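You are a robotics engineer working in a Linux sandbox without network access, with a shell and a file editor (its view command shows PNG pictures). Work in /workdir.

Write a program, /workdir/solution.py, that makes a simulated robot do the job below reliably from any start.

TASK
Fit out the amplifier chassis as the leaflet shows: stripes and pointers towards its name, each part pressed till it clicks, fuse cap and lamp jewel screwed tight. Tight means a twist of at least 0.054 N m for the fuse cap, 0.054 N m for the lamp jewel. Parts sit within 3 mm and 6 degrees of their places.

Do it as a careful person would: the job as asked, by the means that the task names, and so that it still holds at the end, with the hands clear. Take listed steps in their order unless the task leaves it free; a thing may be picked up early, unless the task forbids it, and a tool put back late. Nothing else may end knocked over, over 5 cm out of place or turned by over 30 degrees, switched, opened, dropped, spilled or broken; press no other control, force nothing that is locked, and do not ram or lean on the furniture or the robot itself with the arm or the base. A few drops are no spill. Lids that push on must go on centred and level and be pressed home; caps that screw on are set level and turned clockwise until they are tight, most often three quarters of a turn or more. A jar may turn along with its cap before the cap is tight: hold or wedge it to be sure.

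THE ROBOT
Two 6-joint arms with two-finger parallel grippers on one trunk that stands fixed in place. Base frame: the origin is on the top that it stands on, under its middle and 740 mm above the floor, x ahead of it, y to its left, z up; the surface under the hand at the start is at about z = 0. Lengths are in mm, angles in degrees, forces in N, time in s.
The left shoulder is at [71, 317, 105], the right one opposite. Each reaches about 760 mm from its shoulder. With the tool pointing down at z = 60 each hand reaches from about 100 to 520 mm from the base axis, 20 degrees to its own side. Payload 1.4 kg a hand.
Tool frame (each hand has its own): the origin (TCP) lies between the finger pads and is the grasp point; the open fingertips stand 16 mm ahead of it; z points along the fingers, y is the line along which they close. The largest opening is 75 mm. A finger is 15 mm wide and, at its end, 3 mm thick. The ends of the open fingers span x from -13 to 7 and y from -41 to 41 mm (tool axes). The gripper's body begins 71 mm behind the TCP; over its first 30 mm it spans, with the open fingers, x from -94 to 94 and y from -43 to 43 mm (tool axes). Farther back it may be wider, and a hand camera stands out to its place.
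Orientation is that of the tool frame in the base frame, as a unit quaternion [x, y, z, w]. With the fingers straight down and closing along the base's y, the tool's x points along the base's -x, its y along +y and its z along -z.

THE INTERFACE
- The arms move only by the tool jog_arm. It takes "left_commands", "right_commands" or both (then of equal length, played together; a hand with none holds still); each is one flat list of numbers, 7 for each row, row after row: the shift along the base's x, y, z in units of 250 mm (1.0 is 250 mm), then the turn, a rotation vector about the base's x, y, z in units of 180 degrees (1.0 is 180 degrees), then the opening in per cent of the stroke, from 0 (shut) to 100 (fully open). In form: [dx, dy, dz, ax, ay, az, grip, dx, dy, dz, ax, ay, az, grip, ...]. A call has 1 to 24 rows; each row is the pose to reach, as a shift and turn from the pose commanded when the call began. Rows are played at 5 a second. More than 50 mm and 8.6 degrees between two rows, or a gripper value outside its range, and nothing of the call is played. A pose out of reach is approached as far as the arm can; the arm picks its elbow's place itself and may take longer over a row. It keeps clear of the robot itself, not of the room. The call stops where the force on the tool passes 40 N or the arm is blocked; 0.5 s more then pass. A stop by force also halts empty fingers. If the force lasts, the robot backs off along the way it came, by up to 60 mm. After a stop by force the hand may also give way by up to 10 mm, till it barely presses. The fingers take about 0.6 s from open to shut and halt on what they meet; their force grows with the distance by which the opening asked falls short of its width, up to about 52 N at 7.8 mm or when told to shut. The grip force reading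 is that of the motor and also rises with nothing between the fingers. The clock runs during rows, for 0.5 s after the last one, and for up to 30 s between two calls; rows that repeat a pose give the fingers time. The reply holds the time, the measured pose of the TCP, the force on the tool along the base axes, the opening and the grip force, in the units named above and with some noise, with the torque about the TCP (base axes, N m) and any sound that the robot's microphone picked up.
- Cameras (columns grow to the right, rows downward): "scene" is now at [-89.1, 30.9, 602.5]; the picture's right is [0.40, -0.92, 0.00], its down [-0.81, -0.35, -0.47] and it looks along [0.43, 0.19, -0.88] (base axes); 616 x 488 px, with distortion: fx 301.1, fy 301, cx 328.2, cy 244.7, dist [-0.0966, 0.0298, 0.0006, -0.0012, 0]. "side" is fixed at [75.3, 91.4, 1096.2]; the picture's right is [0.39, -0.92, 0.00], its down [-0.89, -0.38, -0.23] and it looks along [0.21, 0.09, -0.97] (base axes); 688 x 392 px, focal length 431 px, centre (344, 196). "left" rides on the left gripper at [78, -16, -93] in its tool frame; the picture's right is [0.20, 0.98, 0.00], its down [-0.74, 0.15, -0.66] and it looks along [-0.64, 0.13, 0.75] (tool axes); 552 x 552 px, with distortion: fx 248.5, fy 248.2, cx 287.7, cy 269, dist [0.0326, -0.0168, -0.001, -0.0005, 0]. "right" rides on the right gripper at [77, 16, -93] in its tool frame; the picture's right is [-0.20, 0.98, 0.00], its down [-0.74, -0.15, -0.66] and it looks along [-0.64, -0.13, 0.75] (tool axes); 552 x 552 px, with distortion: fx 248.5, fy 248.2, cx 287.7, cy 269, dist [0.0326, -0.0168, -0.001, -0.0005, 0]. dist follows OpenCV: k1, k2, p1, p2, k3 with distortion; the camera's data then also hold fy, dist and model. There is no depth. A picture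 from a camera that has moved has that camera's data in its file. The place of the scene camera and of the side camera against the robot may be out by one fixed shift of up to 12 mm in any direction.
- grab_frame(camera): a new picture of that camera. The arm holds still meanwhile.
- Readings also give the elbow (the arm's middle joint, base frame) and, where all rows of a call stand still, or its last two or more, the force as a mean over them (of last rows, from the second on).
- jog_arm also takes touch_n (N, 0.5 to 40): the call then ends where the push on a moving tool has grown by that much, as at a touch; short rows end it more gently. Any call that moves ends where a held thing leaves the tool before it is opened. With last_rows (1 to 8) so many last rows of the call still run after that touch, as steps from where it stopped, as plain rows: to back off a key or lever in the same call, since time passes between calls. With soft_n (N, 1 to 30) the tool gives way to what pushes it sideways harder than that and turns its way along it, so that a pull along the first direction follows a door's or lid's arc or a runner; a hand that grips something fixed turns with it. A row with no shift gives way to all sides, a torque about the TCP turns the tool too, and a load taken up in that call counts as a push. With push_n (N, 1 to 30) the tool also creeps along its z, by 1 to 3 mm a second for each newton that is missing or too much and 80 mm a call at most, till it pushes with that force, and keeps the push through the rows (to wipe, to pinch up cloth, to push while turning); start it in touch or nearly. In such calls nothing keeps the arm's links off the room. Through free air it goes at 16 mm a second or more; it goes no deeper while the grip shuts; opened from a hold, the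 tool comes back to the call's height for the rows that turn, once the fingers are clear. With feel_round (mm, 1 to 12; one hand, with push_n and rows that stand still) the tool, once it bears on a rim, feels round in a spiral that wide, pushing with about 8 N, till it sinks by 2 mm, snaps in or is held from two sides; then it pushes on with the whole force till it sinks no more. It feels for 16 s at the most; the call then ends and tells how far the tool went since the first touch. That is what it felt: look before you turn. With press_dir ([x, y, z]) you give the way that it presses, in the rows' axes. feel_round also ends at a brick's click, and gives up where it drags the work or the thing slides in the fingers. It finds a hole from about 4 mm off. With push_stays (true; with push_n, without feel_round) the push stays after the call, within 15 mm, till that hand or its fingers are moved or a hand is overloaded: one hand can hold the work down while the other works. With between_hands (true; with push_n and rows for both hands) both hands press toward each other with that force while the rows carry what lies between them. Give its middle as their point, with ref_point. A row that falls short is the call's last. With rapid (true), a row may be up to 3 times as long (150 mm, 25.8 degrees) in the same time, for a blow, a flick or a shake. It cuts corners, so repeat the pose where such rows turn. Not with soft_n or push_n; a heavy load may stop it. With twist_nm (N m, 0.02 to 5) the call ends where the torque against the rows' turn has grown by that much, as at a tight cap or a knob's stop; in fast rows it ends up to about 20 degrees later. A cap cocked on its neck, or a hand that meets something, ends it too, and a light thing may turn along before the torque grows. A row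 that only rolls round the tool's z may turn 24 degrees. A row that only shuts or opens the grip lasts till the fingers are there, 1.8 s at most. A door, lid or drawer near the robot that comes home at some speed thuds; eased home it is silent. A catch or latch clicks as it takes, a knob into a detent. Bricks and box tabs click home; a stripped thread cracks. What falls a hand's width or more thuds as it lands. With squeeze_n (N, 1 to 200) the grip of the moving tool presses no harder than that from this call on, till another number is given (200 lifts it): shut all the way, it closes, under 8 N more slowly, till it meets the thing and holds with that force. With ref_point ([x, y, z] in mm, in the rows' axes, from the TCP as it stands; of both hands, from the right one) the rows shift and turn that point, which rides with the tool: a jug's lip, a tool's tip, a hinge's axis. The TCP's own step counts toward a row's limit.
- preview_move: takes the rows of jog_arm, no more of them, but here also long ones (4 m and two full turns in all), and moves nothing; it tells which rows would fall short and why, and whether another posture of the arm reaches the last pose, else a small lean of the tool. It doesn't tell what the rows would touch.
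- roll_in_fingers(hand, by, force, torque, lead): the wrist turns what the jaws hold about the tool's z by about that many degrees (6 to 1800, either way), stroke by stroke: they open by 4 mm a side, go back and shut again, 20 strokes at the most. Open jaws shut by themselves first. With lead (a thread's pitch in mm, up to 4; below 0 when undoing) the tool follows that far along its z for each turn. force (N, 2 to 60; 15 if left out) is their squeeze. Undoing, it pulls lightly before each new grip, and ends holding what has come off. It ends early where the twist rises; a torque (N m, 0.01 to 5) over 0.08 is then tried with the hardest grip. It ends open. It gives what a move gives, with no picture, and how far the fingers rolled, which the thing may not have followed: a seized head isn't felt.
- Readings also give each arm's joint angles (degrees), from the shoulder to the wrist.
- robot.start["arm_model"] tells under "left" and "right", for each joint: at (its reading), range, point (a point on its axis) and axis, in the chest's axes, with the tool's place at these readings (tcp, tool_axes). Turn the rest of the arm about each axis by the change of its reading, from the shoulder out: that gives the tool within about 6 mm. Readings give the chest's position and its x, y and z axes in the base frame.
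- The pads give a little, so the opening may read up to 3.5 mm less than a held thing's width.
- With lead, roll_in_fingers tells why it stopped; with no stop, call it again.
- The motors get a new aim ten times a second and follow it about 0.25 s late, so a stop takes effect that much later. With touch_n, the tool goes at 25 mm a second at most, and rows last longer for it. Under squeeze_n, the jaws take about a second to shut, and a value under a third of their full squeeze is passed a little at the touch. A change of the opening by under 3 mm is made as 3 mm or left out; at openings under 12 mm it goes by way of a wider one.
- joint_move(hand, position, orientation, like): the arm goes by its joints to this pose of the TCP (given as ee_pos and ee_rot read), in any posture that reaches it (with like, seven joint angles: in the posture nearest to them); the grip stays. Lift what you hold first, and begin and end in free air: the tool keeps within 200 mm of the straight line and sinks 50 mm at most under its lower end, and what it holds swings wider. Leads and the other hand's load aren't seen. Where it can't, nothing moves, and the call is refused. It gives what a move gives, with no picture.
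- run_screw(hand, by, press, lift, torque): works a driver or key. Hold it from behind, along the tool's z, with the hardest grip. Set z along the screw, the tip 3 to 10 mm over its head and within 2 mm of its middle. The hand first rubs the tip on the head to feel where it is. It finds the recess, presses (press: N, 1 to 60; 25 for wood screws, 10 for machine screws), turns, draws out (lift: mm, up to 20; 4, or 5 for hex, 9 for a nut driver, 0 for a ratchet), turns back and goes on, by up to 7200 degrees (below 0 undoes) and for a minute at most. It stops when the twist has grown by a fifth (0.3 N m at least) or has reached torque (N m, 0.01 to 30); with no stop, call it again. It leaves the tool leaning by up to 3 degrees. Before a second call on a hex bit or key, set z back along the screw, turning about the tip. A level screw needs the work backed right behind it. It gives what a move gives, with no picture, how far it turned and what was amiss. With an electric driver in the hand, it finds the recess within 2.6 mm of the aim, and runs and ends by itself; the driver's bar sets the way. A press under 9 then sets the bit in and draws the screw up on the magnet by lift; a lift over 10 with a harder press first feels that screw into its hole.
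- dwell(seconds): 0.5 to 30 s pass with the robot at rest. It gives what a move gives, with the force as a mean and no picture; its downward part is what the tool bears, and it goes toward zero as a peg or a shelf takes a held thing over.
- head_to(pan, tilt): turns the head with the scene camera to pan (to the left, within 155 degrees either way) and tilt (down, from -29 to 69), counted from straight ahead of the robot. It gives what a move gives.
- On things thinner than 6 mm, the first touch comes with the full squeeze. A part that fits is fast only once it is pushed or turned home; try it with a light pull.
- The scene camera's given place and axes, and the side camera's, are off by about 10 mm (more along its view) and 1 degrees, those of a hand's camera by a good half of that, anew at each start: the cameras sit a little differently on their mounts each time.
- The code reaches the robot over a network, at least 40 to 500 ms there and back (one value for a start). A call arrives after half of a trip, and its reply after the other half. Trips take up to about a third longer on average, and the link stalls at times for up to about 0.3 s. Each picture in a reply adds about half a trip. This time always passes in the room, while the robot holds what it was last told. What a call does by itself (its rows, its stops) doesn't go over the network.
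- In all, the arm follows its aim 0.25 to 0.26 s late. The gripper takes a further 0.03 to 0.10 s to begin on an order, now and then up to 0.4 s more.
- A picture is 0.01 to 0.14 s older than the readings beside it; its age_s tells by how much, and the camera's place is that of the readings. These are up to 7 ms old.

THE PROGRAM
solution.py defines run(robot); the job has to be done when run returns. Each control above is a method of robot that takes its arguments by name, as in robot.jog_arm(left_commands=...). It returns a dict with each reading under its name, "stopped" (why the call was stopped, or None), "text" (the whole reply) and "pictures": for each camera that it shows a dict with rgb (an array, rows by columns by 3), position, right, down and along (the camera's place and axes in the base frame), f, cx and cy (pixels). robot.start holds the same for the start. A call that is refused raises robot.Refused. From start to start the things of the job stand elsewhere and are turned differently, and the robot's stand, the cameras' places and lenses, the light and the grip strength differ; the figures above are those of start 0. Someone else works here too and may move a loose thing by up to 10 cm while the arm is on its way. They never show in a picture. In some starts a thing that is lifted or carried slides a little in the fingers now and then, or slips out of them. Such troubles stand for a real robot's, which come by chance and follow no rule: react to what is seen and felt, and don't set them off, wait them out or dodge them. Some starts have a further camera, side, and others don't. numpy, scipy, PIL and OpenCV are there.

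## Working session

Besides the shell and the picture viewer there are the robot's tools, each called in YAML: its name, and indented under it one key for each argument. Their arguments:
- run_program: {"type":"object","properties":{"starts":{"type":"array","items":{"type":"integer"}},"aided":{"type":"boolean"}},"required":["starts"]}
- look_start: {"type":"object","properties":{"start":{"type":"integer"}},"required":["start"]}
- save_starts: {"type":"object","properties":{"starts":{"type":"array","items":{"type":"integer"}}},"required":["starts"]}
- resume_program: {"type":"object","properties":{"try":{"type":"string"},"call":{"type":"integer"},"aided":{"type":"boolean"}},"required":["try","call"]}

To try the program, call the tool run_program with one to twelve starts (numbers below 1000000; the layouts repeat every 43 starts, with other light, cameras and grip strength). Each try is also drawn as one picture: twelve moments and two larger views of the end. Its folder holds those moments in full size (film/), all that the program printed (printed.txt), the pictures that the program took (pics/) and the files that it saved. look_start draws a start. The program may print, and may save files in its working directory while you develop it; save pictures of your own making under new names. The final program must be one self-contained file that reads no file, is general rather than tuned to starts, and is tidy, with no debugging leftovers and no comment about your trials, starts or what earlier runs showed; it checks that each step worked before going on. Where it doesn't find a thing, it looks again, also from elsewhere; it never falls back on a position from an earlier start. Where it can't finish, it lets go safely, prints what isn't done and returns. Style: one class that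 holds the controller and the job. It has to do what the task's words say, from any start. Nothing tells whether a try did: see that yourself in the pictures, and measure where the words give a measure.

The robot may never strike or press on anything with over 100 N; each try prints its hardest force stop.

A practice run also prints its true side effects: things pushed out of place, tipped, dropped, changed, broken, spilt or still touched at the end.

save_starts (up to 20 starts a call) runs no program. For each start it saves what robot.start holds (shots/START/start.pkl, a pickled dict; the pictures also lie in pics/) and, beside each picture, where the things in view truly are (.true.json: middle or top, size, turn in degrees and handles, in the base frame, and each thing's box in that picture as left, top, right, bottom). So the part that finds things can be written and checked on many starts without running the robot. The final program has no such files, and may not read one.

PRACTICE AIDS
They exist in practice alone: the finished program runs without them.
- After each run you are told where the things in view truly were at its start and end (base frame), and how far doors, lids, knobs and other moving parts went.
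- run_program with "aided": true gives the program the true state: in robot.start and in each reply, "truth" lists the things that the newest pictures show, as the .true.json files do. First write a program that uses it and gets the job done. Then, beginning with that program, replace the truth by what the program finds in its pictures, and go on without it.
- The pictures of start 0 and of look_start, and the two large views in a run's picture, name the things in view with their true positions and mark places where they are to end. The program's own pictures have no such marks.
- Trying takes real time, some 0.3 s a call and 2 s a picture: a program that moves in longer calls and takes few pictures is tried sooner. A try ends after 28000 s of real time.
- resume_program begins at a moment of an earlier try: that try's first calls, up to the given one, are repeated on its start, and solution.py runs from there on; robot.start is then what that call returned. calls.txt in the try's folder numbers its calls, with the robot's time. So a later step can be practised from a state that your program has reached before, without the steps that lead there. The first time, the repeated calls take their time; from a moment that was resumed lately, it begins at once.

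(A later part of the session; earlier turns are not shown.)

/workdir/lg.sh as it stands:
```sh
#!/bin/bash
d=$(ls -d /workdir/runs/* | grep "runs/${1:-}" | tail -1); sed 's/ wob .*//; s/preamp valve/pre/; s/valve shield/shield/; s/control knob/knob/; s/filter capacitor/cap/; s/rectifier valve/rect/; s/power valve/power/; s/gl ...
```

```bash
cd /workdir; W=200 ./lg.sh '048_start101$' | grep -v "holder\|gap \[" | cut -c1-175 | head -100
```

```text
 267 660s === seat 5 pre cpu 0
 271 666s m True 0.52 0.45 pre at [-76.9 230.3 -41] yaw 7.8 | err [0.1 0.3 0] T 8 tilt 0 foot -41 known marks 3
 275 673s m True 0.54 0.39 pre at [-77.1 310.1 -41] yaw -11.7 | err [-0.1 0.1 0] T -12 tilt 0 foot -41 known marks 7
 279 680s m True 0.63 0.43 pre at [-77 390.4 -41.1] yaw 9.1 | err [0 0.4 -0.1] T 9 tilt 0 foot -41 known marks 0
 279 680s plan pre [-76.7 230.2 -41] left cost 5.3 tilt 20 az 10 h 37 yaw 0 final 0.2s
 279 680s plan pre [-77 310.1 -41] left cost 5.7 tilt 20 az -20 h 37 yaw 0 final 0.2s
 279 680s plan pre [-77 390.4 -41.1] left cost 5.3 tilt 20 az 10 h 37 yaw 0 final 0.2s
 279 680s PICK left pre at [-77 390.4 -41.1] yaw 9.1 | err [0 0.4 -0.1] T 9 tilt 0 foot -41
 283 691s m True 0.43 0.38 pre at [-76.9 390.6 -41] yaw 9.6 | err [0.1 0.6 0] T 9 tilt 0 foot -41 known marks 0
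 287 701s m True 0.29 0.40 pre at [-76.9 390.6 -41] yaw 9.6 | err [0.1 0.6 0] T 9 tilt 0 foot -41 known marks 0
 290 708s opening 19.8
 291 710s DROP pre [-22.3 319.1 38.4]
 293 714s SETBACK dropped on purpose
 293 714s === seat 5 pre cpu 5
 293 714s LOCATE pre [-21.8 318.4 39]
 301 727s match pre at [-12.1 318.5 -34.3] yaw 168.6 tilt 90.2 head -11 | err [0.4 2 -0.4] T -12 tilt 90 foot -47
 309 748s match pre at [-12.5 317.8 -34.2] yaw 169.4 tilt 90.2 head -10 | err [0 1.5 -0.3] T -12 tilt 90 foot -47
 309 748s plan pre [-76.7 230.2 -41] left cost 6.3 tilt 20 az 10 h 37 yaw 0 final 0.2s
 309 748s plan pre [-77 310.1 -41] left cost 6.9 tilt 10 az 20 h 38 yaw 0 final 0.3s
 309 748s PICK left pre at [-76.7 230.2 -41] yaw 7.8 | err [0.3 0.2 0] T 8 tilt 0 foot -41
 314 767s m True 0.41 0.33 pre at [-77 230.2 -41] yaw 8.3 | err [0 0.2 0] T 8 tilt 0 foot -41 known marks 3
 317 774s m True 0.31 0.44 pre at [-76.8 230.3 -41] yaw 8.3 | err [0.2 0.3 0] T 8 tilt 0 foot -41 known marks 0
 320 781s opening 19.8
 320 781s PUT [-70 18 2] yaw 0
 324 795s settle [0.6 -0.8 -0.7] [-0.6 0.6 -1.2] [0.6 -0.7 0.1] q [55.8 13.5 88.6 68.5 108 62.1]
 325 795s held pre at [-70.2 17.3 35.3] yaw -0.1 | err [0.7 0.4 -0.7] T -1 tilt 0 foot 36 sup 0.68 0.56 apart 0.8 marks 12
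 328 802s held pre at [-68.7 18 16.1] yaw 0.1 tilt 0.2 | err [0.2 0 -0.9] T 0 tilt 0 foot 17 sup 0.66 0.54 apart 0.5 marks 12
 330 808s lower [0.2 -0.2 6.1] F [-0.1 -0.4 2.9]
 333 814s ! heard: snap
 334 817s press True [0.2 -0.2 -0.7]
 336 820s === seat 6 pre cpu 19
 336 820s plan pre [-77.1 310.1 -41] left cost 6.1 tilt 10 az -20 h 38 yaw 0 final 0.3s
 336 820s PICK left pre at [-77.1 310.1 -41] yaw -11.7 | err [-0.1 0.1 0] T -12 tilt 0 foot -41
 341 833s m True 0.57 0.45 pre at [-77 310.1 -41] yaw -11.7 | err [0 0.1 0] T -12 tilt 0 foot -41 known marks 6
 344 840s m True 0.41 0.39 pre at [-77 310 -41] yaw -11.8 | err [0 0 0] T -12 tilt 0 foot -41 known marks 3
 347 846s opening 19.8
 347 846s PUT [-70 70 2] yaw 0
 350 854s held pre at [-69.6 70.4 34.8] yaw 0.6 | err [0.4 0.4 -0.2] T 0 tilt 0 foot 35 sup 0.64 0.52 apart 6.3 marks 11
 354 865s held pre at [-70.9 69 15.8] yaw 0.3 tilt 0.2 | err [0.2 0.1 -0.2] T -1 tilt 0 foot 16 sup 0.69 0.60 apart 1.9 marks 9
 356 871s lower [0.3 -0.2 6.3] F [0.4 -0.6 3.5]
 360 880s ! heard: snap
 361 882s press True [-0.1 -0.1 -0.8]
 363 886s === seat 7 pre cpu 23
 363 886s plan pre [-12.6 317.8 -34.2] left cost 46.6 tilt 90 az 0 h 38 yaw 0 via [5.1 454.7 -39.4] 4.7s
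 363 886s PICK left pre at [-12.6 317.8 -34.2] yaw 169.4 tilt 90.2 head -10 | err [0 1.6 -0.3] T -12 tilt 90 foot -47
 367 899s m False 0.05 0.05 pre at [-12.6 317.8 -34.2] yaw 169.4 tilt 90.2 head -10 | err [-57.5 35.4 -0.3] T 145 tilt 90 foot -47 marks 0
 368 902s SETBACK a pre is not where it was
 368 902s === seat 7 pre cpu 29
 368 902s LOCATE pre [-12.6 317.8 -34.2]
 376 916s match pre at [96 261.5 -33.9] yaw 146.6 tilt 86.4 head 145 | err [-1.7 0.2 1.9] T 145 tilt 90 foot -47
 384 936s match pre at [50.2 293.4 -28.3] yaw 144.1 tilt 101.6 head -33 | err [0 -0.2 -0.1] T 145 tilt 90 foot -47
 384 936s plan pre [50.2 293.4 -28.3] left cost 57 tilt 90 az 0 h 38 yaw 0 via [-19.6 280.5 -34.4] 4.0s
 384 936s PICK left pre at [50.2 293.4 -28.3] yaw 144.1 tilt 101.6 head -33 | err [0 -0.2 -0.1] T 145 tilt 90 foot -47
 389 960s m True 0.64 0.45 pre at [49.4 293.4 -26.4] yaw 145.1 tilt 100.8 head -32 | err [-0.4 0.3 2.2] T 145 tilt 90 foot -47 marks 0
 392 966s m True 0.59 0.49 pre at [48.9 293.6 -27.9] yaw 146.4 tilt 102.4 head -31 | err [-0.8 1 -0.1] T 145 tilt 90 foot -47 marks 0
 396 976s m True 0.62 0.47 pre at [49 293.5 -27.9] yaw 146.5 tilt 102.7 head -31 | err [-0.8 0.9 -0.3] T 145 tilt 90 foot -47 marks 0
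 399 982s opening 19.8
 399 982s PUT [-19.6 280.5 -34.4] yaw -0
 402 991s held pre at [-20.4 281.5 -11.1] yaw 7.5 tilt 90 head 91 | err [0.3 0.5 -0.1] T -21 tilt 76 foot -29 sup 0.28 0.24 apart 6 marks 0
 405 998s held pre at [-19.5 281.3 -30.4] yaw -15.7 tilt 90.2 head 91 | err [0.2 1.3 -0.5] T -23 tilt 76 foot -48 sup 0.33 0.32 apart 5.1 marks 0
 407 1004s lower [0.4 -1 3.4] F [0.5 1.6 4.9]
 412 1010s m True 0.61 0.40 pre at [-20.8 281.1 -40.6] yaw -45.5 tilt 90.5 head 90 | err [-0.8 4.1 -6.9] T -91 tilt 90 foot -46 marks 0
 412 1010s === seat 7 pre cpu 50
 412 1010s plan pre NONE 0.2s
 412 1010s SETBACK no hand can bring a pre to its place
 412 1010s === seat 7 pre cpu 50
 412 1010s LOCATE pre [-20.8 281.1 -40.6]
 420 1027s match pre at [-23.1 279.8 -23.3] yaw -96.2 tilt 109.2 head 84 | err [-0.1 1 1.2] T -91 tilt 90 foot -46
 428 1048s match pre at [-19.7 276.6 -31.3] yaw -87.6 tilt 95.8 head 89 | err [0.7 -0.6 -0.2] T -91 tilt 90 foot -46
 428 1048s plan pre [-19.7 276.6 -31.3] left cost 38.8 tilt 60 az 0 h 44 yaw 30 via [-76.8 229.7 -41] 0.6s
 428 1048s PICK left pre at [-19.7 276.6 -31.3] yaw -87.6 tilt 95.8 head 89 | err [0.7 -0.6 -0.2] T -91 tilt 90 foot -46
 432 1064s m True 0.54 0.46 pre at [-19.5 278.5 -36.1] yaw -83 tilt 93 head 90 | err [0.4 1.4 -3.6] T -91 tilt 90 foot -46 marks 0
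 436 1078s settle [-0.3 -0.7 1.9] [-0.1 -1.1 1.9] [-0.1 -0.7 1.8] q [-29.8 20.8 117.8 59.2 62.3 53.7]
 437 1078s m True 0.48 0.50 pre at [-20.2 277.4 -38] yaw -85 tilt 94.4 head 90 | err [-0.3 1.3 -6.2] T -91 tilt 90 foot -46 marks 0
 442 1092s settle [1.3 -0.1 4.8] [1.3 -0.5 4.7] [1.1 -0.8 4.2] [1.1 -0.9 4.7] q [-30.2 21.6 117.9 59.3 60.7 53.2]
 443 1092s m True 0.47 0.48 pre at [-20.1 277 -37.9] yaw -85.5 tilt 95 head 90 | err [-0.3 1.9 -6.4] T -91 tilt 90 foot -46 marks 0
 448 1107s settle [1 0 6.3] [1.2 0.2 5.2] [1.6 0.3 5.5] [1.4 -0.2 6.4] q [-30.4 21.9 117.6 59.7 60.3 52.9]
 448 1107s SETBACK the left hand is caught on something
 448 1107s === seat 7 pre cpu 66
 449 1109s plan pre [-20.1 277 -37.9] left cost 59.2 tilt 80 az 0 h 19 yaw 0 via [-34.9 314.7 -34.4] 4.5s
 449 1109s PICK left pre at [-20.1 277 -37.9] yaw -85.5 tilt 95 head 90 | err [-0.3 1.9 -6.4] T -91 tilt 90 foot -46
 453 1122s m True 0.61 0.40 pre at [-19.5 278.8 -39.2] yaw -83.8 tilt 93.7 head 91 | err [-0.8 3.7 -7] T -91 tilt 90 foot -46 marks 0
 458 1137s settle [0.5 0.2 3.1] [0.5 -0.2 2.9] [0.5 -0.2 2.9] [0.5 -0.3 3.1] q [-16.9 7.1 125.2 51.2 77 71.4]
 459 1137s m True 0.62 0.48 pre at [-19.9 278.8 -34.3] yaw -85.7 tilt 95.5 head 91 | err [-1.1 3.7 -3.1] T -91 tilt 90 foot -46 marks 0
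 462 1143s opening 20.1
 462 1143s PUT [-34.9 314.7 -34.4] yaw -0
 466 1153s held pre at [-34.4 315.5 -10] yaw -59.9 tilt 90 head 121 | err [-1.2 4.4 -2] T -28 tilt 85 foot -23 sup 0.26 0.25 apart 12.4 marks 0
 470 1164s held pre at [-33.1 311.7 -31.9] yaw 120.9 tilt 78.9 head 121 | err [1.3 0.1 2.6] T -28 tilt 85 foot -43 sup 0.37 0.40 apart 7.3 SLID [1.4 0 -4.1 0 -11.2 0] marks 0
 472 1170s lower [2 -0.1 4.3] F [-1.4 0.5 5.8]
 477 1176s m True 0.54 0.37 pre at [-34.9 317.7 -37.7] yaw 119 tilt 89.6 head 122 | err [-0.1 1.4 -3.4] T -59 tilt 90 foot -47 marks 0
 477 1176s === seat 7 pre cpu 74
 477 1176s plan pre [-34.9 317.7 -37.7] left cost 39.8 tilt 60 az 0 h 44 yaw 340 via [-76.5 389.5 -41] 0.5s
 477 1176s PICK left pre at [-34.9 317.7 -37.7] yaw 119 tilt 89.6 head 122 | err [-0.1 1.4 -3.4] T -59 tilt 90 foot -47
 481 1185s m True 0.48 0.52 pre at [-35.4 317.4 -41.3] yaw -57.5 tilt 92.3 head 122 | err [-0.9 0.9 -8.4] T -59 tilt 90 foot -47 marks 0
 486 1200s settle [2.5 -0.5 5.9] [3.1 -1.2 5.3] [2.8 -0.9 4.9] [3.1 -1.7 6.2] q [-46.3 3.6 139.5 45.7 58 71.9]
 486 1200s SETBACK the left hand is caught on something
 486 1200s === seat 7 pre cpu 75
 487 1202s plan pre NONE 0.2s
 487 1202s SETBACK no hand can bring a pre to its place
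 487 1202s === seat 7 pre cpu 76
```

```bash
cd /workdir && sed -n '/^def map_cells/,/^def gripper_points/p' src/c_math.py | head -70; sed -n '/^def level(/,/^def [a-km-z]/p;/^def fit_outline/,/^def [a-eg-z]/p;/^def is_upright/,/^def [a-hj-z]/p;/^def overlap/,/^def /p' src/c_math.py;  W=200 ./lg.sh '048_start101$' | grep -v "holder\|gap \[" | cut -c1-175 | sed -n '100,400p' | grep -E "PUT|SETB|match|plan" | cut -c1-140 | head -70
```

```text
def map_cells(points):
    cells = np.rint((np.nan_to_num(points[..., :2]) - MAP_CORNER) / MAP_CELL).astype(np.int32)
    return cells[..., 0].clip(0, MAP_SHAPE[0] - 1) * MAP_SHAPE[1] + cells[..., 1].clip(0, MAP_SHAPE[1] - 1)


def height_layers(clouds):
    """For each margin, the height above which a point is that far clear of the table and of all the clouds."""
    heights = np.zeros(MAP_SHAPE, np.float32)
    for cloud in clouds:
        np.maximum.at(heights.reshape(-1), map_cells(cloud), cloud[:, 2].astype(np.float32))
    layers = [heights]
    for growth in np.diff(MARGINS):
        size = 2 * round(growth / MAP_CELL) + 1
        layers.append(cv2.dilate(layers[-1], cv2.getStructuringElement(cv2.MORPH_ELLIPSE, (size, size))) + float(growth))
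    return np.array(layers).reshape(len(MARGINS), -1)


def clearance(layers, poses, points):
    """For each pose, the largest margin that all the points keep when it carries them; below 0 if they sink in."""
    shape, poses = poses.shape[:-2], poses.reshape(-1, 4, 4).astype(np.float32)
    result = np.empty(len(poses))
    for first in range(0, len(poses), 1000):
        chunk = poses[first:first + 1000]
        placed = np.asarray(points, np.float32) @ np.swapaxes(chunk[:, :3, :3], 1, 2) + chunk[:, None, :3, 3]
        cells, heights = map_cells(placed), placed[..., 2]
        found = np.minimum((heights - layers[0][cells]).min(1), 0)
        clear = np.flatnonzero(found >= 0)
        for margin, layer in zip(MARGINS[1:], layers[1:]):
            clear = clear[(heights[clear] >= layer[cells[clear]]).all(1)]
            found[clear] = margin
        result[first:first + 1000] = found
    return np.nan_to_num(result, nan=-99.0).reshape(shape)


def make_shape(profile, rims):
    radii, heights = np.transpose(profile)
    return SimpleNamespace(profile=profile, rims=rims, radius=radii.max(), height=heights.max(),
                           cloud=turned_points(profile, 1.3), hull=turned_points(profile, 11))


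def with_fixture(kind, fixture, top):
    """The shape of a part together with the socket or holder that it stands in, up to a height."""
    radii, heights = np.transpose(kind.profile)
    low, radius = top - fixture.kind.height, fixture.kind.radius
    profile = ((0, low), (radius, low), (radius, top), (np.interp(top, heights, radii), top),
               *(point for point in kind.profile if point[1] > top))
    return SimpleNamespace(profile=profile, rims=(low, top, *kind.rims))


def paint_dabs(kind):
    """Where a kind's colours show and where not: towards the eye, aside, height, tint, share of the score."""
    radii, heights = np.transpose(kind.profile)
    dabs = []
    for radius, low, high, tint in kind.paints:
        levels = np.linspace(low, high, 2 + int((high - low) / 14))
        share = 0.5 / len(levels) / len(kind.paints)
        for z, side in product(levels, (-1, 1)):
            beside = np.interp(z, heights, radii) + 7
            dabs.append((0.85 * radius, side * 0.5 * radius, z, TINTS.index(tint), share))
            dabs.append((0, side * beside, min(z, kind.height - 4), TINTS.index(tint), -share / 2))
    return np.array(dabs, np.float32)


def ways_to_hold(kind, styles):
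    """The tool's poses in a part's frame, by style (tilt, height and depth of the grip, lowest fingertip) and azimuth."""
    tilt, grip, depth, bare = np.transpose(styles)
    tools = shift(0, 0, grip) @ turn("y", 180 - tilt) @ shift(1.5, 0, -depth)
    tips = carry(tools, [(-5, 0, 16), (5.5, 0, 16), (-17, 0, 1)])[..., 2].min(1)
    palm = carry(tools, spread_along(PALM, 5))
    beside = np.linalg.norm(palm[..., :2], axis=-1) > kind.radius + 6
def fit_outline(outlines, spread, reaches=(12, 5, 2.5), mean=None):
    """Fits the step of a rigid thing's frame that lays its outline on the edges of one or more views.

    outlines(step) gives (view, frame, points, tangents, signs) for each view. Returns the step,
    the information that the edges give on it and the share of the outline that lies on an edge."""
    spread = np.maximum(spread, 1e-3)
    mean = np.zeros(6) if mean is None else mean
    step, information, support = np.zeros(6), np.zeros((6, 6)), 0.0
    for reach in reaches:
        found = []
        for view, frame, points, tangents, signs in outlines(step):
            if len(points):
                pixels = project(view, carry(frame, points))
                normals = unit(project(view, carry(frame, points + 0.1 * tangents)) - pixels)[:, ::-1] * [1, -1]
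                slopes = np.einsum("ni,nij->nj", normals, pixel_slopes(view, frame, points))
                found.append((slopes, *edge_candidates(view, pixels, normals, signs, reach)))
        if not found:
            return step, np.zeros((6, 6)), 0.0
        slopes, offsets, weights = (np.concatenate(column) for column in zip(*found))
        move = np.zeros(6)
        if reach > 3:
            lags = np.arange(-reach - 3, reach + 3.1, 0.25)
            table = (weights[..., None] * np.exp(-0.5 * ((lags - offsets[..., None]) / (0.4 + reach / 12)) ** 2)).max(1)

            def score(moves):
                index = np.clip(np.round((moves @ slopes.T - lags[0]) * 4).astype(int), 0, len(lags) - 1)
                prior = (((step + moves - mean) / spread) ** 2).sum(1)
                return table[np.arange(len(table)), index].sum(1) - 0.004 * len(table) * prior

            pixel_gain = np.sqrt((slopes ** 2).mean(0)) + 1e-9
            move = search(score, np.minimum(spread, 0.6 * reach / pixel_gain))
        for sigma in (1.0, 0.8, 0.6, 0.5, 0.5):
            gaps = offsets - (slopes @ move)[:, None]
            pull = weights * np.exp(-0.5 * (gaps / sigma) ** 2)
            support = pull.max(1).mean()
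            pull = pull / (pull.sum(1, keepdims=True) + 0.15)
            information = slopes.T * pull.sum(1) @ slopes
            move = move + np.linalg.solve(information + np.diag(spread ** -2.0),
                                          slopes.T @ (pull * gaps).sum(1) - (step + move - mean) / spread ** 2)
        step = to_step(to_pose(step) @ to_pose(move))
    return step, information, support


# ---------------------------------------------------------------- shapes


def spread_along(line, pitch):
def overlap(part, other):
    """Whether a part sticks deep in another, other than a cover on what it covers."""
    if part.kind.holder is None and part.spot and part.spot.final:
        return part.kind is other.kind and part.spot is other.spot
    body = carry(inverse(other.pose) @ part.pose, part.kind.hull * 0.7 + [0, 0, 0.15 * part.kind.height])
    return inside_body(other.kind.profile, body).mean() > 0.15


def level(kind, pose):
def level(kind, pose):
    """A level frame in the middle of a part with this pose; its x points the way that the part leans."""
    return shift(*carry(pose, [(0, 0, kind.height / 2)])[0]) @ turn("z", heading(pose[:3, 2]))


def is_upright(pose):
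def is_upright(pose):
    return pose[2, 2] > 0.96


def turn_costs(here, there):
 496 1220s match pre at [-27.7 308.1 -34.3] yaw 123.5 tilt 89.9 head 123 | err [0.7 -1.4 -0.2] T -59 tilt 90 foot -47
 504 1243s match pre at [-30.1 309.3 -28.8] yaw -62.6 tilt 101 head 118 | err [0.5 0.4 -0.3] T -59 tilt 90 foot -47
 504 1243s plan pre [-30.1 309.3 -28.8] left cost 49.8 tilt 100 az 0 h 15 yaw 0 via [-144.9 354.7 -39.4] 4.4s
 518 1286s PUT [-144.9 354.7 -39.4] yaw -1
 532 1315s plan pre [-141.5 351.2 -37.1] left cost 27.5 tilt 60 az 0 h 42 yaw 20 via [-70 220.9 -41] 0.5s
 547 1353s SETBACK the left hand is caught on something
 548 1355s plan pre [-141.3 350 -46.1] left cost 48.2 tilt 60 az 0 h 44 yaw 330 via [-71.6 381.1 -41] 3.3s
 569 1409s SETBACK the left hand is caught on something
 570 1411s plan pre NONE 0.2s
 570 1411s SETBACK no hand can bring a pre to its place
 578 1425s match pre at [-140.9 351.6 -39.2] yaw -59.2 tilt 90.1 head 121 | err [0.1 0.4 0.8] T -60 tilt 90 foot -52
 586 1444s match pre at [-141.6 351.4 -35.4] yaw -60.3 tilt 98.8 head 120 | err [0.1 0.2 0.1] T -60 tilt 90 foot -52
 586 1444s plan pre [-141.6 351.4 -35.4] left cost 51.6 tilt 90 az -180 h 31 yaw 0 via [-59.6 310.5 -34.4] 3.4s
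 600 1483s PUT [-59.6 310.5 -34.4] yaw -0
 614 1513s plan pre [-60.3 312.4 -34.2] left cost 31.6 tilt 50 az 0 h 32 yaw 20 via [-70.6 220.8 -41] 0.5s
 624 1543s SETBACK the left hand is caught on something
 625 1545s plan pre [-59.8 314.2 -38.9] left cost 51.7 tilt 90 az 0 h 38 yaw 0 via [-159.6 350.5 -39.4] 3.3s
 640 1587s SETBACK the left hand is caught on something
 641 1589s plan pre NONE 0.2s
 641 1589s SETBACK no hand can bring a pre to its place
 650 1606s match pre at [-55.9 306.8 -42.4] yaw 74.4 tilt 87.8 head 93 | err [1.9 2.8 -7.3] T -88 tilt 90 foot -46
 658 1626s match pre at [-56.3 302.5 -34.5] yaw 93.3 tilt 89.9 head 94 | err [0.9 -1.5 -0.5] T -88 tilt 90 foot -46
 658 1626s plan pre [-56.3 302.5 -34.5] left cost 47.6 tilt 60 az 10 h 44 yaw 10 via [-66.3 212.1 -41] 3.3s
 663 1648s SETBACK a pre stands otherwise than it seemed
 663 1648s plan pre NONE 0.2s
 663 1648s SETBACK no hand can bring a pre to its place
 671 1664s match pre at [-56.5 302.3 -34.4] yaw 92.9 tilt 89.9 head 93 | err [1.1 -1.8 -0.4] T -88 tilt 90 foot -46
 679 1683s match pre at [-56.3 302.7 -34.6] yaw 93.5 tilt 90 head 93 | err [1 -1.4 -0.6] T -88 tilt 90 foot -46
 679 1683s plan pre [-56.3 302.7 -34.6] left cost 47.9 tilt 60 az 10 h 44 yaw 10 via [-66.2 212.1 -41] 3.3s
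 684 1704s SETBACK a pre stands otherwise than it seemed
 684 1704s plan pre NONE 0.2s
 684 1704s SETBACK no hand can bring a pre to its place
 692 1722s match pre at [-62.1 368.4 -31.3] yaw -86.8 tilt 86.9 head -86 | err [-1 6.5 4.3] T -88 tilt 90 foot -46
 700 1742s match pre at [-58.1 304.3 -33] yaw -92.8 tilt 98.7 head 88 | err [1.6 0 -3.4] T -88 tilt 90 foot -46
 700 1742s plan pre [-58.1 304.3 -33] left cost 53.3 tilt 70 az 0 h 21 yaw 0 via [-159.6 340.5 -39.4] 4.5s
 723 1803s PUT [-159.6 340.5 -39.4] yaw -0
 736 1830s plan pre [-158.8 341 -42.5] left cost 42.2 tilt 60 az 0 h 44 yaw 20 via [-66.5 212.3 -41] 0.6s
 745 1853s SETBACK the left hand is caught on something
 746 1856s plan pre NONE 0.2s
 746 1856s SETBACK no hand can bring a pre to its place
 754 1872s match pre at [-157.9 339.5 -39.3] yaw 88.5 tilt 90 head 92 | err [-0.1 -1.5 0.7] T -90 tilt 90 foot -52
 762 1893s match pre at [-159.1 339.4 -39.5] yaw 92.2 tilt 90 head 93 | err [-1.4 -1.6 0.5] T -90 tilt 90 foot -52
 762 1893s plan pre [-159.1 339.4 -39.5] left cost 42.4 tilt 60 az 0 h 44 yaw 20 via [-66.6 211.3 -41] 0.6s
 766 1909s SETBACK a pre stands otherwise than it seemed
 766 1909s plan pre [-159.3 338.5 -45.5] left cost 48.2 tilt 60 az 0 h 44 yaw 20 via [-66.6 211.3 -41] 4.0s
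 775 1935s SETBACK the left hand is caught on something
```

```bash
cd /workdir && ls && wc -l src/*.py && grep -n "def " src/*.py | head -200
```

```text
__pycache__
build.py
close.pkl
core.py
data.pkl
dev.py
devfit.py
devjob.py
ed.py
err.py
fake.py
fing.py
fm.pkl
full.sh
fuse.pkl
fuse2.pkl
held.pkl
hyp.pkl
kin0.py
knobs.pkl
lab.py
lg.sh
log.txt
lying.pkl
marks.py
mkclose.py
mkdata.py
mkfuse.py
mkheld.py
mkknob.py
mklying.py
mkpairs.py
mont.py
pairs.pkl
pics
poses6.pkl
prof.pkl
prof.py
prof2.py
rep0.pkl
rep1.pkl
res.sh
runs
rv.py
sfm.pkl
sfm.py
shots
show.sh
sm.sh
solution.py
src
src_v1
src_v2
src_v3
src_v4
src_v5
src_v6
st
start0
stripes.pkl
t1.py
t10.py
t11.py
t12.py
t2.py
t20.py
t21.py
t22.py
t23.py
t24.py
t25.py
t26.py
t27.py
t28.py
t29.py
t3.py
t30.py
t31.py
t32.py
t33.py
t34.py
t35.py
t36.py
t37.py
t38.py
t4.py
t40.py
t41.py
t42.py
t43.py
t44.py
t45.py
t46.py
t47.py
t5.py
t50.py
t51.py
t52.py
t53.py
t54.py
t6.py
t7.py
t8.py
t9.py
tab.py
tab2.py
tfuse.py
theld.py
theld2.log
theld2.py
tknob.py
tpairs.py
tplan.py
trep2.py
treplay.py
tstripe.py
v
views6.pkl
vis.py
    15 src/a_head.py
    73 src/b_const.py
   106 src/b_kinds.py
   489 src/c_math.py
   222 src/d_class.py
   141 src/e_plan.py
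   287 src/f_see.py
   336 src/g_find.py
   151 src/h_move.py
   268 src/i_hand.py
   156 src/j_job.py
     4 src/z_run.py
  2248 total
src/c_math.py:5:def shift(x, y, z):
src/c_math.py:13:def turn(axis, degrees):
src/c_math.py:24:def to_pose(step):
src/c_math.py:32:def to_step(pose):
src/c_math.py:36:def small_step(pose):
src/c_math.py:42:def inverse(pose):
src/c_math.py:46:def carry(pose, points):
src/c_math.py:51:def unit(vector):
src/c_math.py:55:def wrapped(degrees):
src/c_math.py:59:def heading(vector):
src/c_math.py:66:def project(view, points):
src/c_math.py:77:def sample(image, pixels):
src/c_math.py:86:def gradients(image):
src/c_math.py:91:def tints(rgb):
src/c_math.py:107:def in_sight(view, points):
src/c_math.py:111:def pixel_slopes(view, frame, points):
src/c_math.py:117:def level_grid(centre, half_x, half_y, pitch):
src/c_math.py:123:def peak_offset(before, at, after):
src/c_math.py:128:def search(score, spread, rounds=5, samples=1500):
src/c_math.py:141:def mark_picture(name, width, height):
src/c_math.py:163:def edge_candidates(view, pixels, normals, signs, reach):
src/c_math.py:182:def fit_outline(outlines, spread, reaches=(12, 5, 2.5), mean=None):
src/c_math.py:206:            def score(moves):
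src/c_math.py:228:def spread_along(line, pitch):
src/c_math.py:235:def turned_points(profile, pitch):
src/c_math.py:244:def box_points(x0, x1, y0, y1, z0, z1, pitch):
src/c_math.py:251:def finger_points(opening):
src/c_math.py:262:def gripper_points(opening):
src/c_math.py:273:def tray_outline(eye):
src/c_math.py:287:def inside_body(profile, points, slack=0.0):
src/c_math.py:292:def inside_gripper(opening, points, slack=1.5):
src/c_math.py:300:def body_outline(kind, eye, pitch=1.5):
src/c_math.py:324:def stripe_line(kind, pitch):
src/c_math.py:329:def stripe_outline(kind):
src/c_math.py:337:def facing_stripe(pose, views):
src/c_math.py:343:def behind_body(kind, points, eye):
src/c_math.py:349:def map_cells(points):
src/c_math.py:354:def height_layers(clouds):
src/c_math.py:366:def clearance(layers, poses, points):
src/c_math.py:383:def make_shape(profile, rims):
src/c_math.py:389:def with_fixture(kind, fixture, top):
src/c_math.py:398:def paint_dabs(kind):
src/c_math.py:412:def ways_to_hold(kind, styles):
src/c_math.py:430:def make_kind(name, facts):
src/c_math.py:450:def make_spot(landmark, local, sunk=0.0, fixture=None, kind=None):
src/c_math.py:456:def suits(spot, part):
src/c_math.py:460:def is_seated(part):
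src/c_math.py:464:def middle(part):
src/c_math.py:468:def overlap(part, other):
src/c_math.py:476:def level(kind, pose):
src/c_math.py:481:def is_upright(pose):
src/c_math.py:485:def turn_costs(here, there):
src/d_class.py:5:    def __init__(self, robot):
src/d_class.py:24:    def forget(self):
src/d_class.py:32:    def place(self, name):
src/d_class.py:37:    def chassis(self):
src/d_class.py:42:    def links(self, hand, joints):
src/d_class.py:52:    def solve(self, hand, tool):
src/d_class.py:70:    def levers(self, hand, joints, point):
src/d_class.py:78:    def strain(self, hand, joints, pushing):
src/d_class.py:84:    def joint_errors(self, hand, joints, calibration):
src/d_class.py:88:    def true_tool(self, hand, joints, calibration=None):
src/d_class.py:93:    def base_step(self, hand, calibration):
src/d_class.py:98:    def joints_for(self, hand, tool):
src/d_class.py:106:    def joint_range(self, hand):
src/d_class.py:111:    def joint_room(self, hand, joints):
src/d_class.py:117:    def joints(self, hand):
src/d_class.py:120:    def tool(self, hand):
src/d_class.py:123:    def camera_mount(self, hand, calibration=None):
src/d_class.py:129:    def read_pose(self, hand):
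src/d_class.py:134:    def take_reply(self, reply):
src/d_class.py:143:    def play(self, hand, joints, **options):
src/d_class.py:169:    def aimed_joints(self, hand):
src/d_class.py:173:    def spaced(self, hand, path, stride):
src/d_class.py:186:    def straight(self, hand, start, goal):
src/d_class.py:191:    def follow(self, hand, path, stride=30):
src/d_class.py:195:    def glide(self, hand, goal, stride=15):
src/d_class.py:203:    def settle(self, hand, tolerance=0.9):
src/d_class.py:219:    def set_opening(self, hand, opening, **options):
src/e_plan.py:4:    def leaflet(self, pitch):
src/e_plan.py:10:    def furniture(self):
src/e_plan.py:24:    def obstacles(self, hand, without=()):
src/e_plan.py:37:    def hand_points(self, hand):
src/e_plan.py:44:    def route(self, hand, goal, layers):
src/e_plan.py:70:    def travel(self, hand, goal, layers=None):
src/e_plan.py:84:    def is_parked(self, hand):
src/e_plan.py:87:    def other(self, hand):
src/e_plan.py:90:    def rise(self, hand, height):
src/e_plan.py:98:    def back_out(self, hand):
src/e_plan.py:110:    def look_at(self, hand, point, distance, earlier=(), without=(), side=None):
src/f_see.py:4:    def make_view(self, picture):
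src/f_see.py:14:    def grab(self, camera):
src/f_see.py:17:    def hand_view(self, hand):
src/f_see.py:30:    def steady_view(self, hand):
src/f_see.py:36:    def grey_level(self, view):
src/f_see.py:38:        def shown(name, half_x, half_y, height):
src/f_see.py:50:    def anchor(self, view):
src/f_see.py:66:    def anchor_again(self, views):
src/f_see.py:83:    def place_view(self, view):
src/f_see.py:94:    def finger_lines(self, hand, opening):
src/f_see.py:98:    def mask_gripper(self, view):
src/f_see.py:109:    def fit_fingers(self, view):
src/f_see.py:126:    def mark_scores(self, view, reach):
src/f_see.py:137:    def sight_chassis(self, view, spread):
src/f_see.py:147:        def score(steps):
src/f_see.py:156:    def fix_by_marks(self, view, spread, reach):
src/f_see.py:172:        def misses(step):
src/f_see.py:190:    def fix_by_tray(self, view, side, spread):
src/f_see.py:213:    def behind_chassis(self, view, points):
src/f_see.py:218:    def note_fixes(self, view):
src/f_see.py:229:    def calibrate(self):
src/f_see.py:236:        def misses(x):
src/f_see.py:257:    def set_landmark(self, name, pose):
src/f_see.py:262:    def find_chassis(self, view):
src/g_find.py:4:    def hidden(self, view, points, part):
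src/g_find.py:22:    def part_outline(self, view, part, pose, shape, striped=False):
src/g_find.py:33:    def shape_of(self, part):
src/g_find.py:40:    def fit_part(self, part, pose, views, spread, frame=None, shape=None, striped=False, reaches=(10, 4, 2)):
src/g_find.py:47:        def outlines(step):
src/g_find.py:58:    def ground(self, points):
src/g_find.py:66:    def prepare(self, views, part):
src/g_find.py:88:    def paint_scores(self, kind, poses, views, benefit=0.12):
src/g_find.py:104:    def candidates(self, part, views, centre, reach):
src/g_find.py:130:    def judge(self, part, pose, views):
src/g_find.py:138:    def judge_lying(self, part, pose, views):
src/g_find.py:155:    def evidence(self, part, pose, views):
src/g_find.py:163:    def stripe_scores(self, part, view, yaws):
src/g_find.py:175:    def find_stripe(self, part, views):
src/g_find.py:199:    def find_pointer(self, part, views):
src/g_find.py:206:        def score(view, steps):
src/g_find.py:221:    def find_turn(self, part, views):
src/g_find.py:224:    def inspect(self, part):
src/g_find.py:234:    def resting(self, part):
src/g_find.py:240:    def measure(self, part, views, least=0.3):
src/g_find.py:254:    def best_match(self, part, views, expected, reach):
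src/g_find.py:270:    def look(self, point, distance, earlier=(), without=(), side=None):
src/g_find.py:281:    def lose(self, part):
src/g_find.py:285:    def locate(self, part, views=()):
src/g_find.py:312:    def confirm(self, part, pose):
src/g_find.py:328:    def note_support(self, part):
src/h_move.py:4:    def where(self, spot):
src/h_move.py:8:    def fixture_pose(self, spot):
src/h_move.py:11:    def grasp_costs(self, hand, kind, grasps, pose, layers, rise, push=0.0):
src/h_move.py:36:    def has_room(self, kind, spot, layers):
src/h_move.py:43:    def free_spots(self, part, layers, poses):
src/h_move.py:61:    def stands(self, part, layers):
src/h_move.py:69:    def berths(self, part, layers, pose):
src/h_move.py:74:    def plan_move(self, part, seat):
src/h_move.py:80:        def costs(pose, sunk, push=0.0):
src/h_move.py:83:        def stop(spot, grasps, onward):
src/h_move.py:123:    def choose_move(self, seats):
src/h_move.py:136:    def make_room(self, blocked, desperate):
src/h_move.py:138:        def effort(without):
src/i_hand.py:4:    def holds(self, hand):
src/i_hand.py:7:    def pick(self, move):
src/i_hand.py:46:    def let_go(self, hand, retreat):
src/i_hand.py:52:    def measure_held(self, hand, view, turn_counts):
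src/i_hand.py:62:        def fit(start, spread, reaches, penalty):
src/i_hand.py:90:    def sight_goal(self, hand, spot, yaw):
src/i_hand.py:107:    def lower(self, hand, tool, top, bottom):
src/i_hand.py:115:    def foot_gap(self, hand, part, tool):
src/i_hand.py:119:    def press(self, hand, part, tool):
src/i_hand.py:145:    def press_on_top(self, hand, part, tool):
src/i_hand.py:158:    def feel_height(self, hand, spot, tool):
src/i_hand.py:168:    def put(self, hand, spot, yaw, retreat):
src/i_hand.py:210:    def set_aside(self, hand):
src/i_hand.py:225:    def screw(self, part):
src/i_hand.py:239:        def tool(angle, height):
src/j_job.py:4:    def lay_out(self):
src/j_job.py:9:        def fixture(name, x, y, z):
src/j_job.py:21:    def spot_chassis(self):
src/j_job.py:30:    def survey(self):
src/j_job.py:66:    def open_seats(self):
src/j_job.py:71:    def loose_parts(self):
src/j_job.py:74:    def advance(self, seats):
src/j_job.py:98:    def check(self, part, hand):
src/j_job.py:106:    def unseat(self):
src/j_job.py:114:    def recover(self):
src/j_job.py:125:    def persist(self, action, finished, tries):
src/j_job.py:140:    def withdraw(self):
src/j_job.py:145:    def fit_out(self):
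src/j_job.py:152:    def work(self):
src/z_run.py:3:def run(robot):
```

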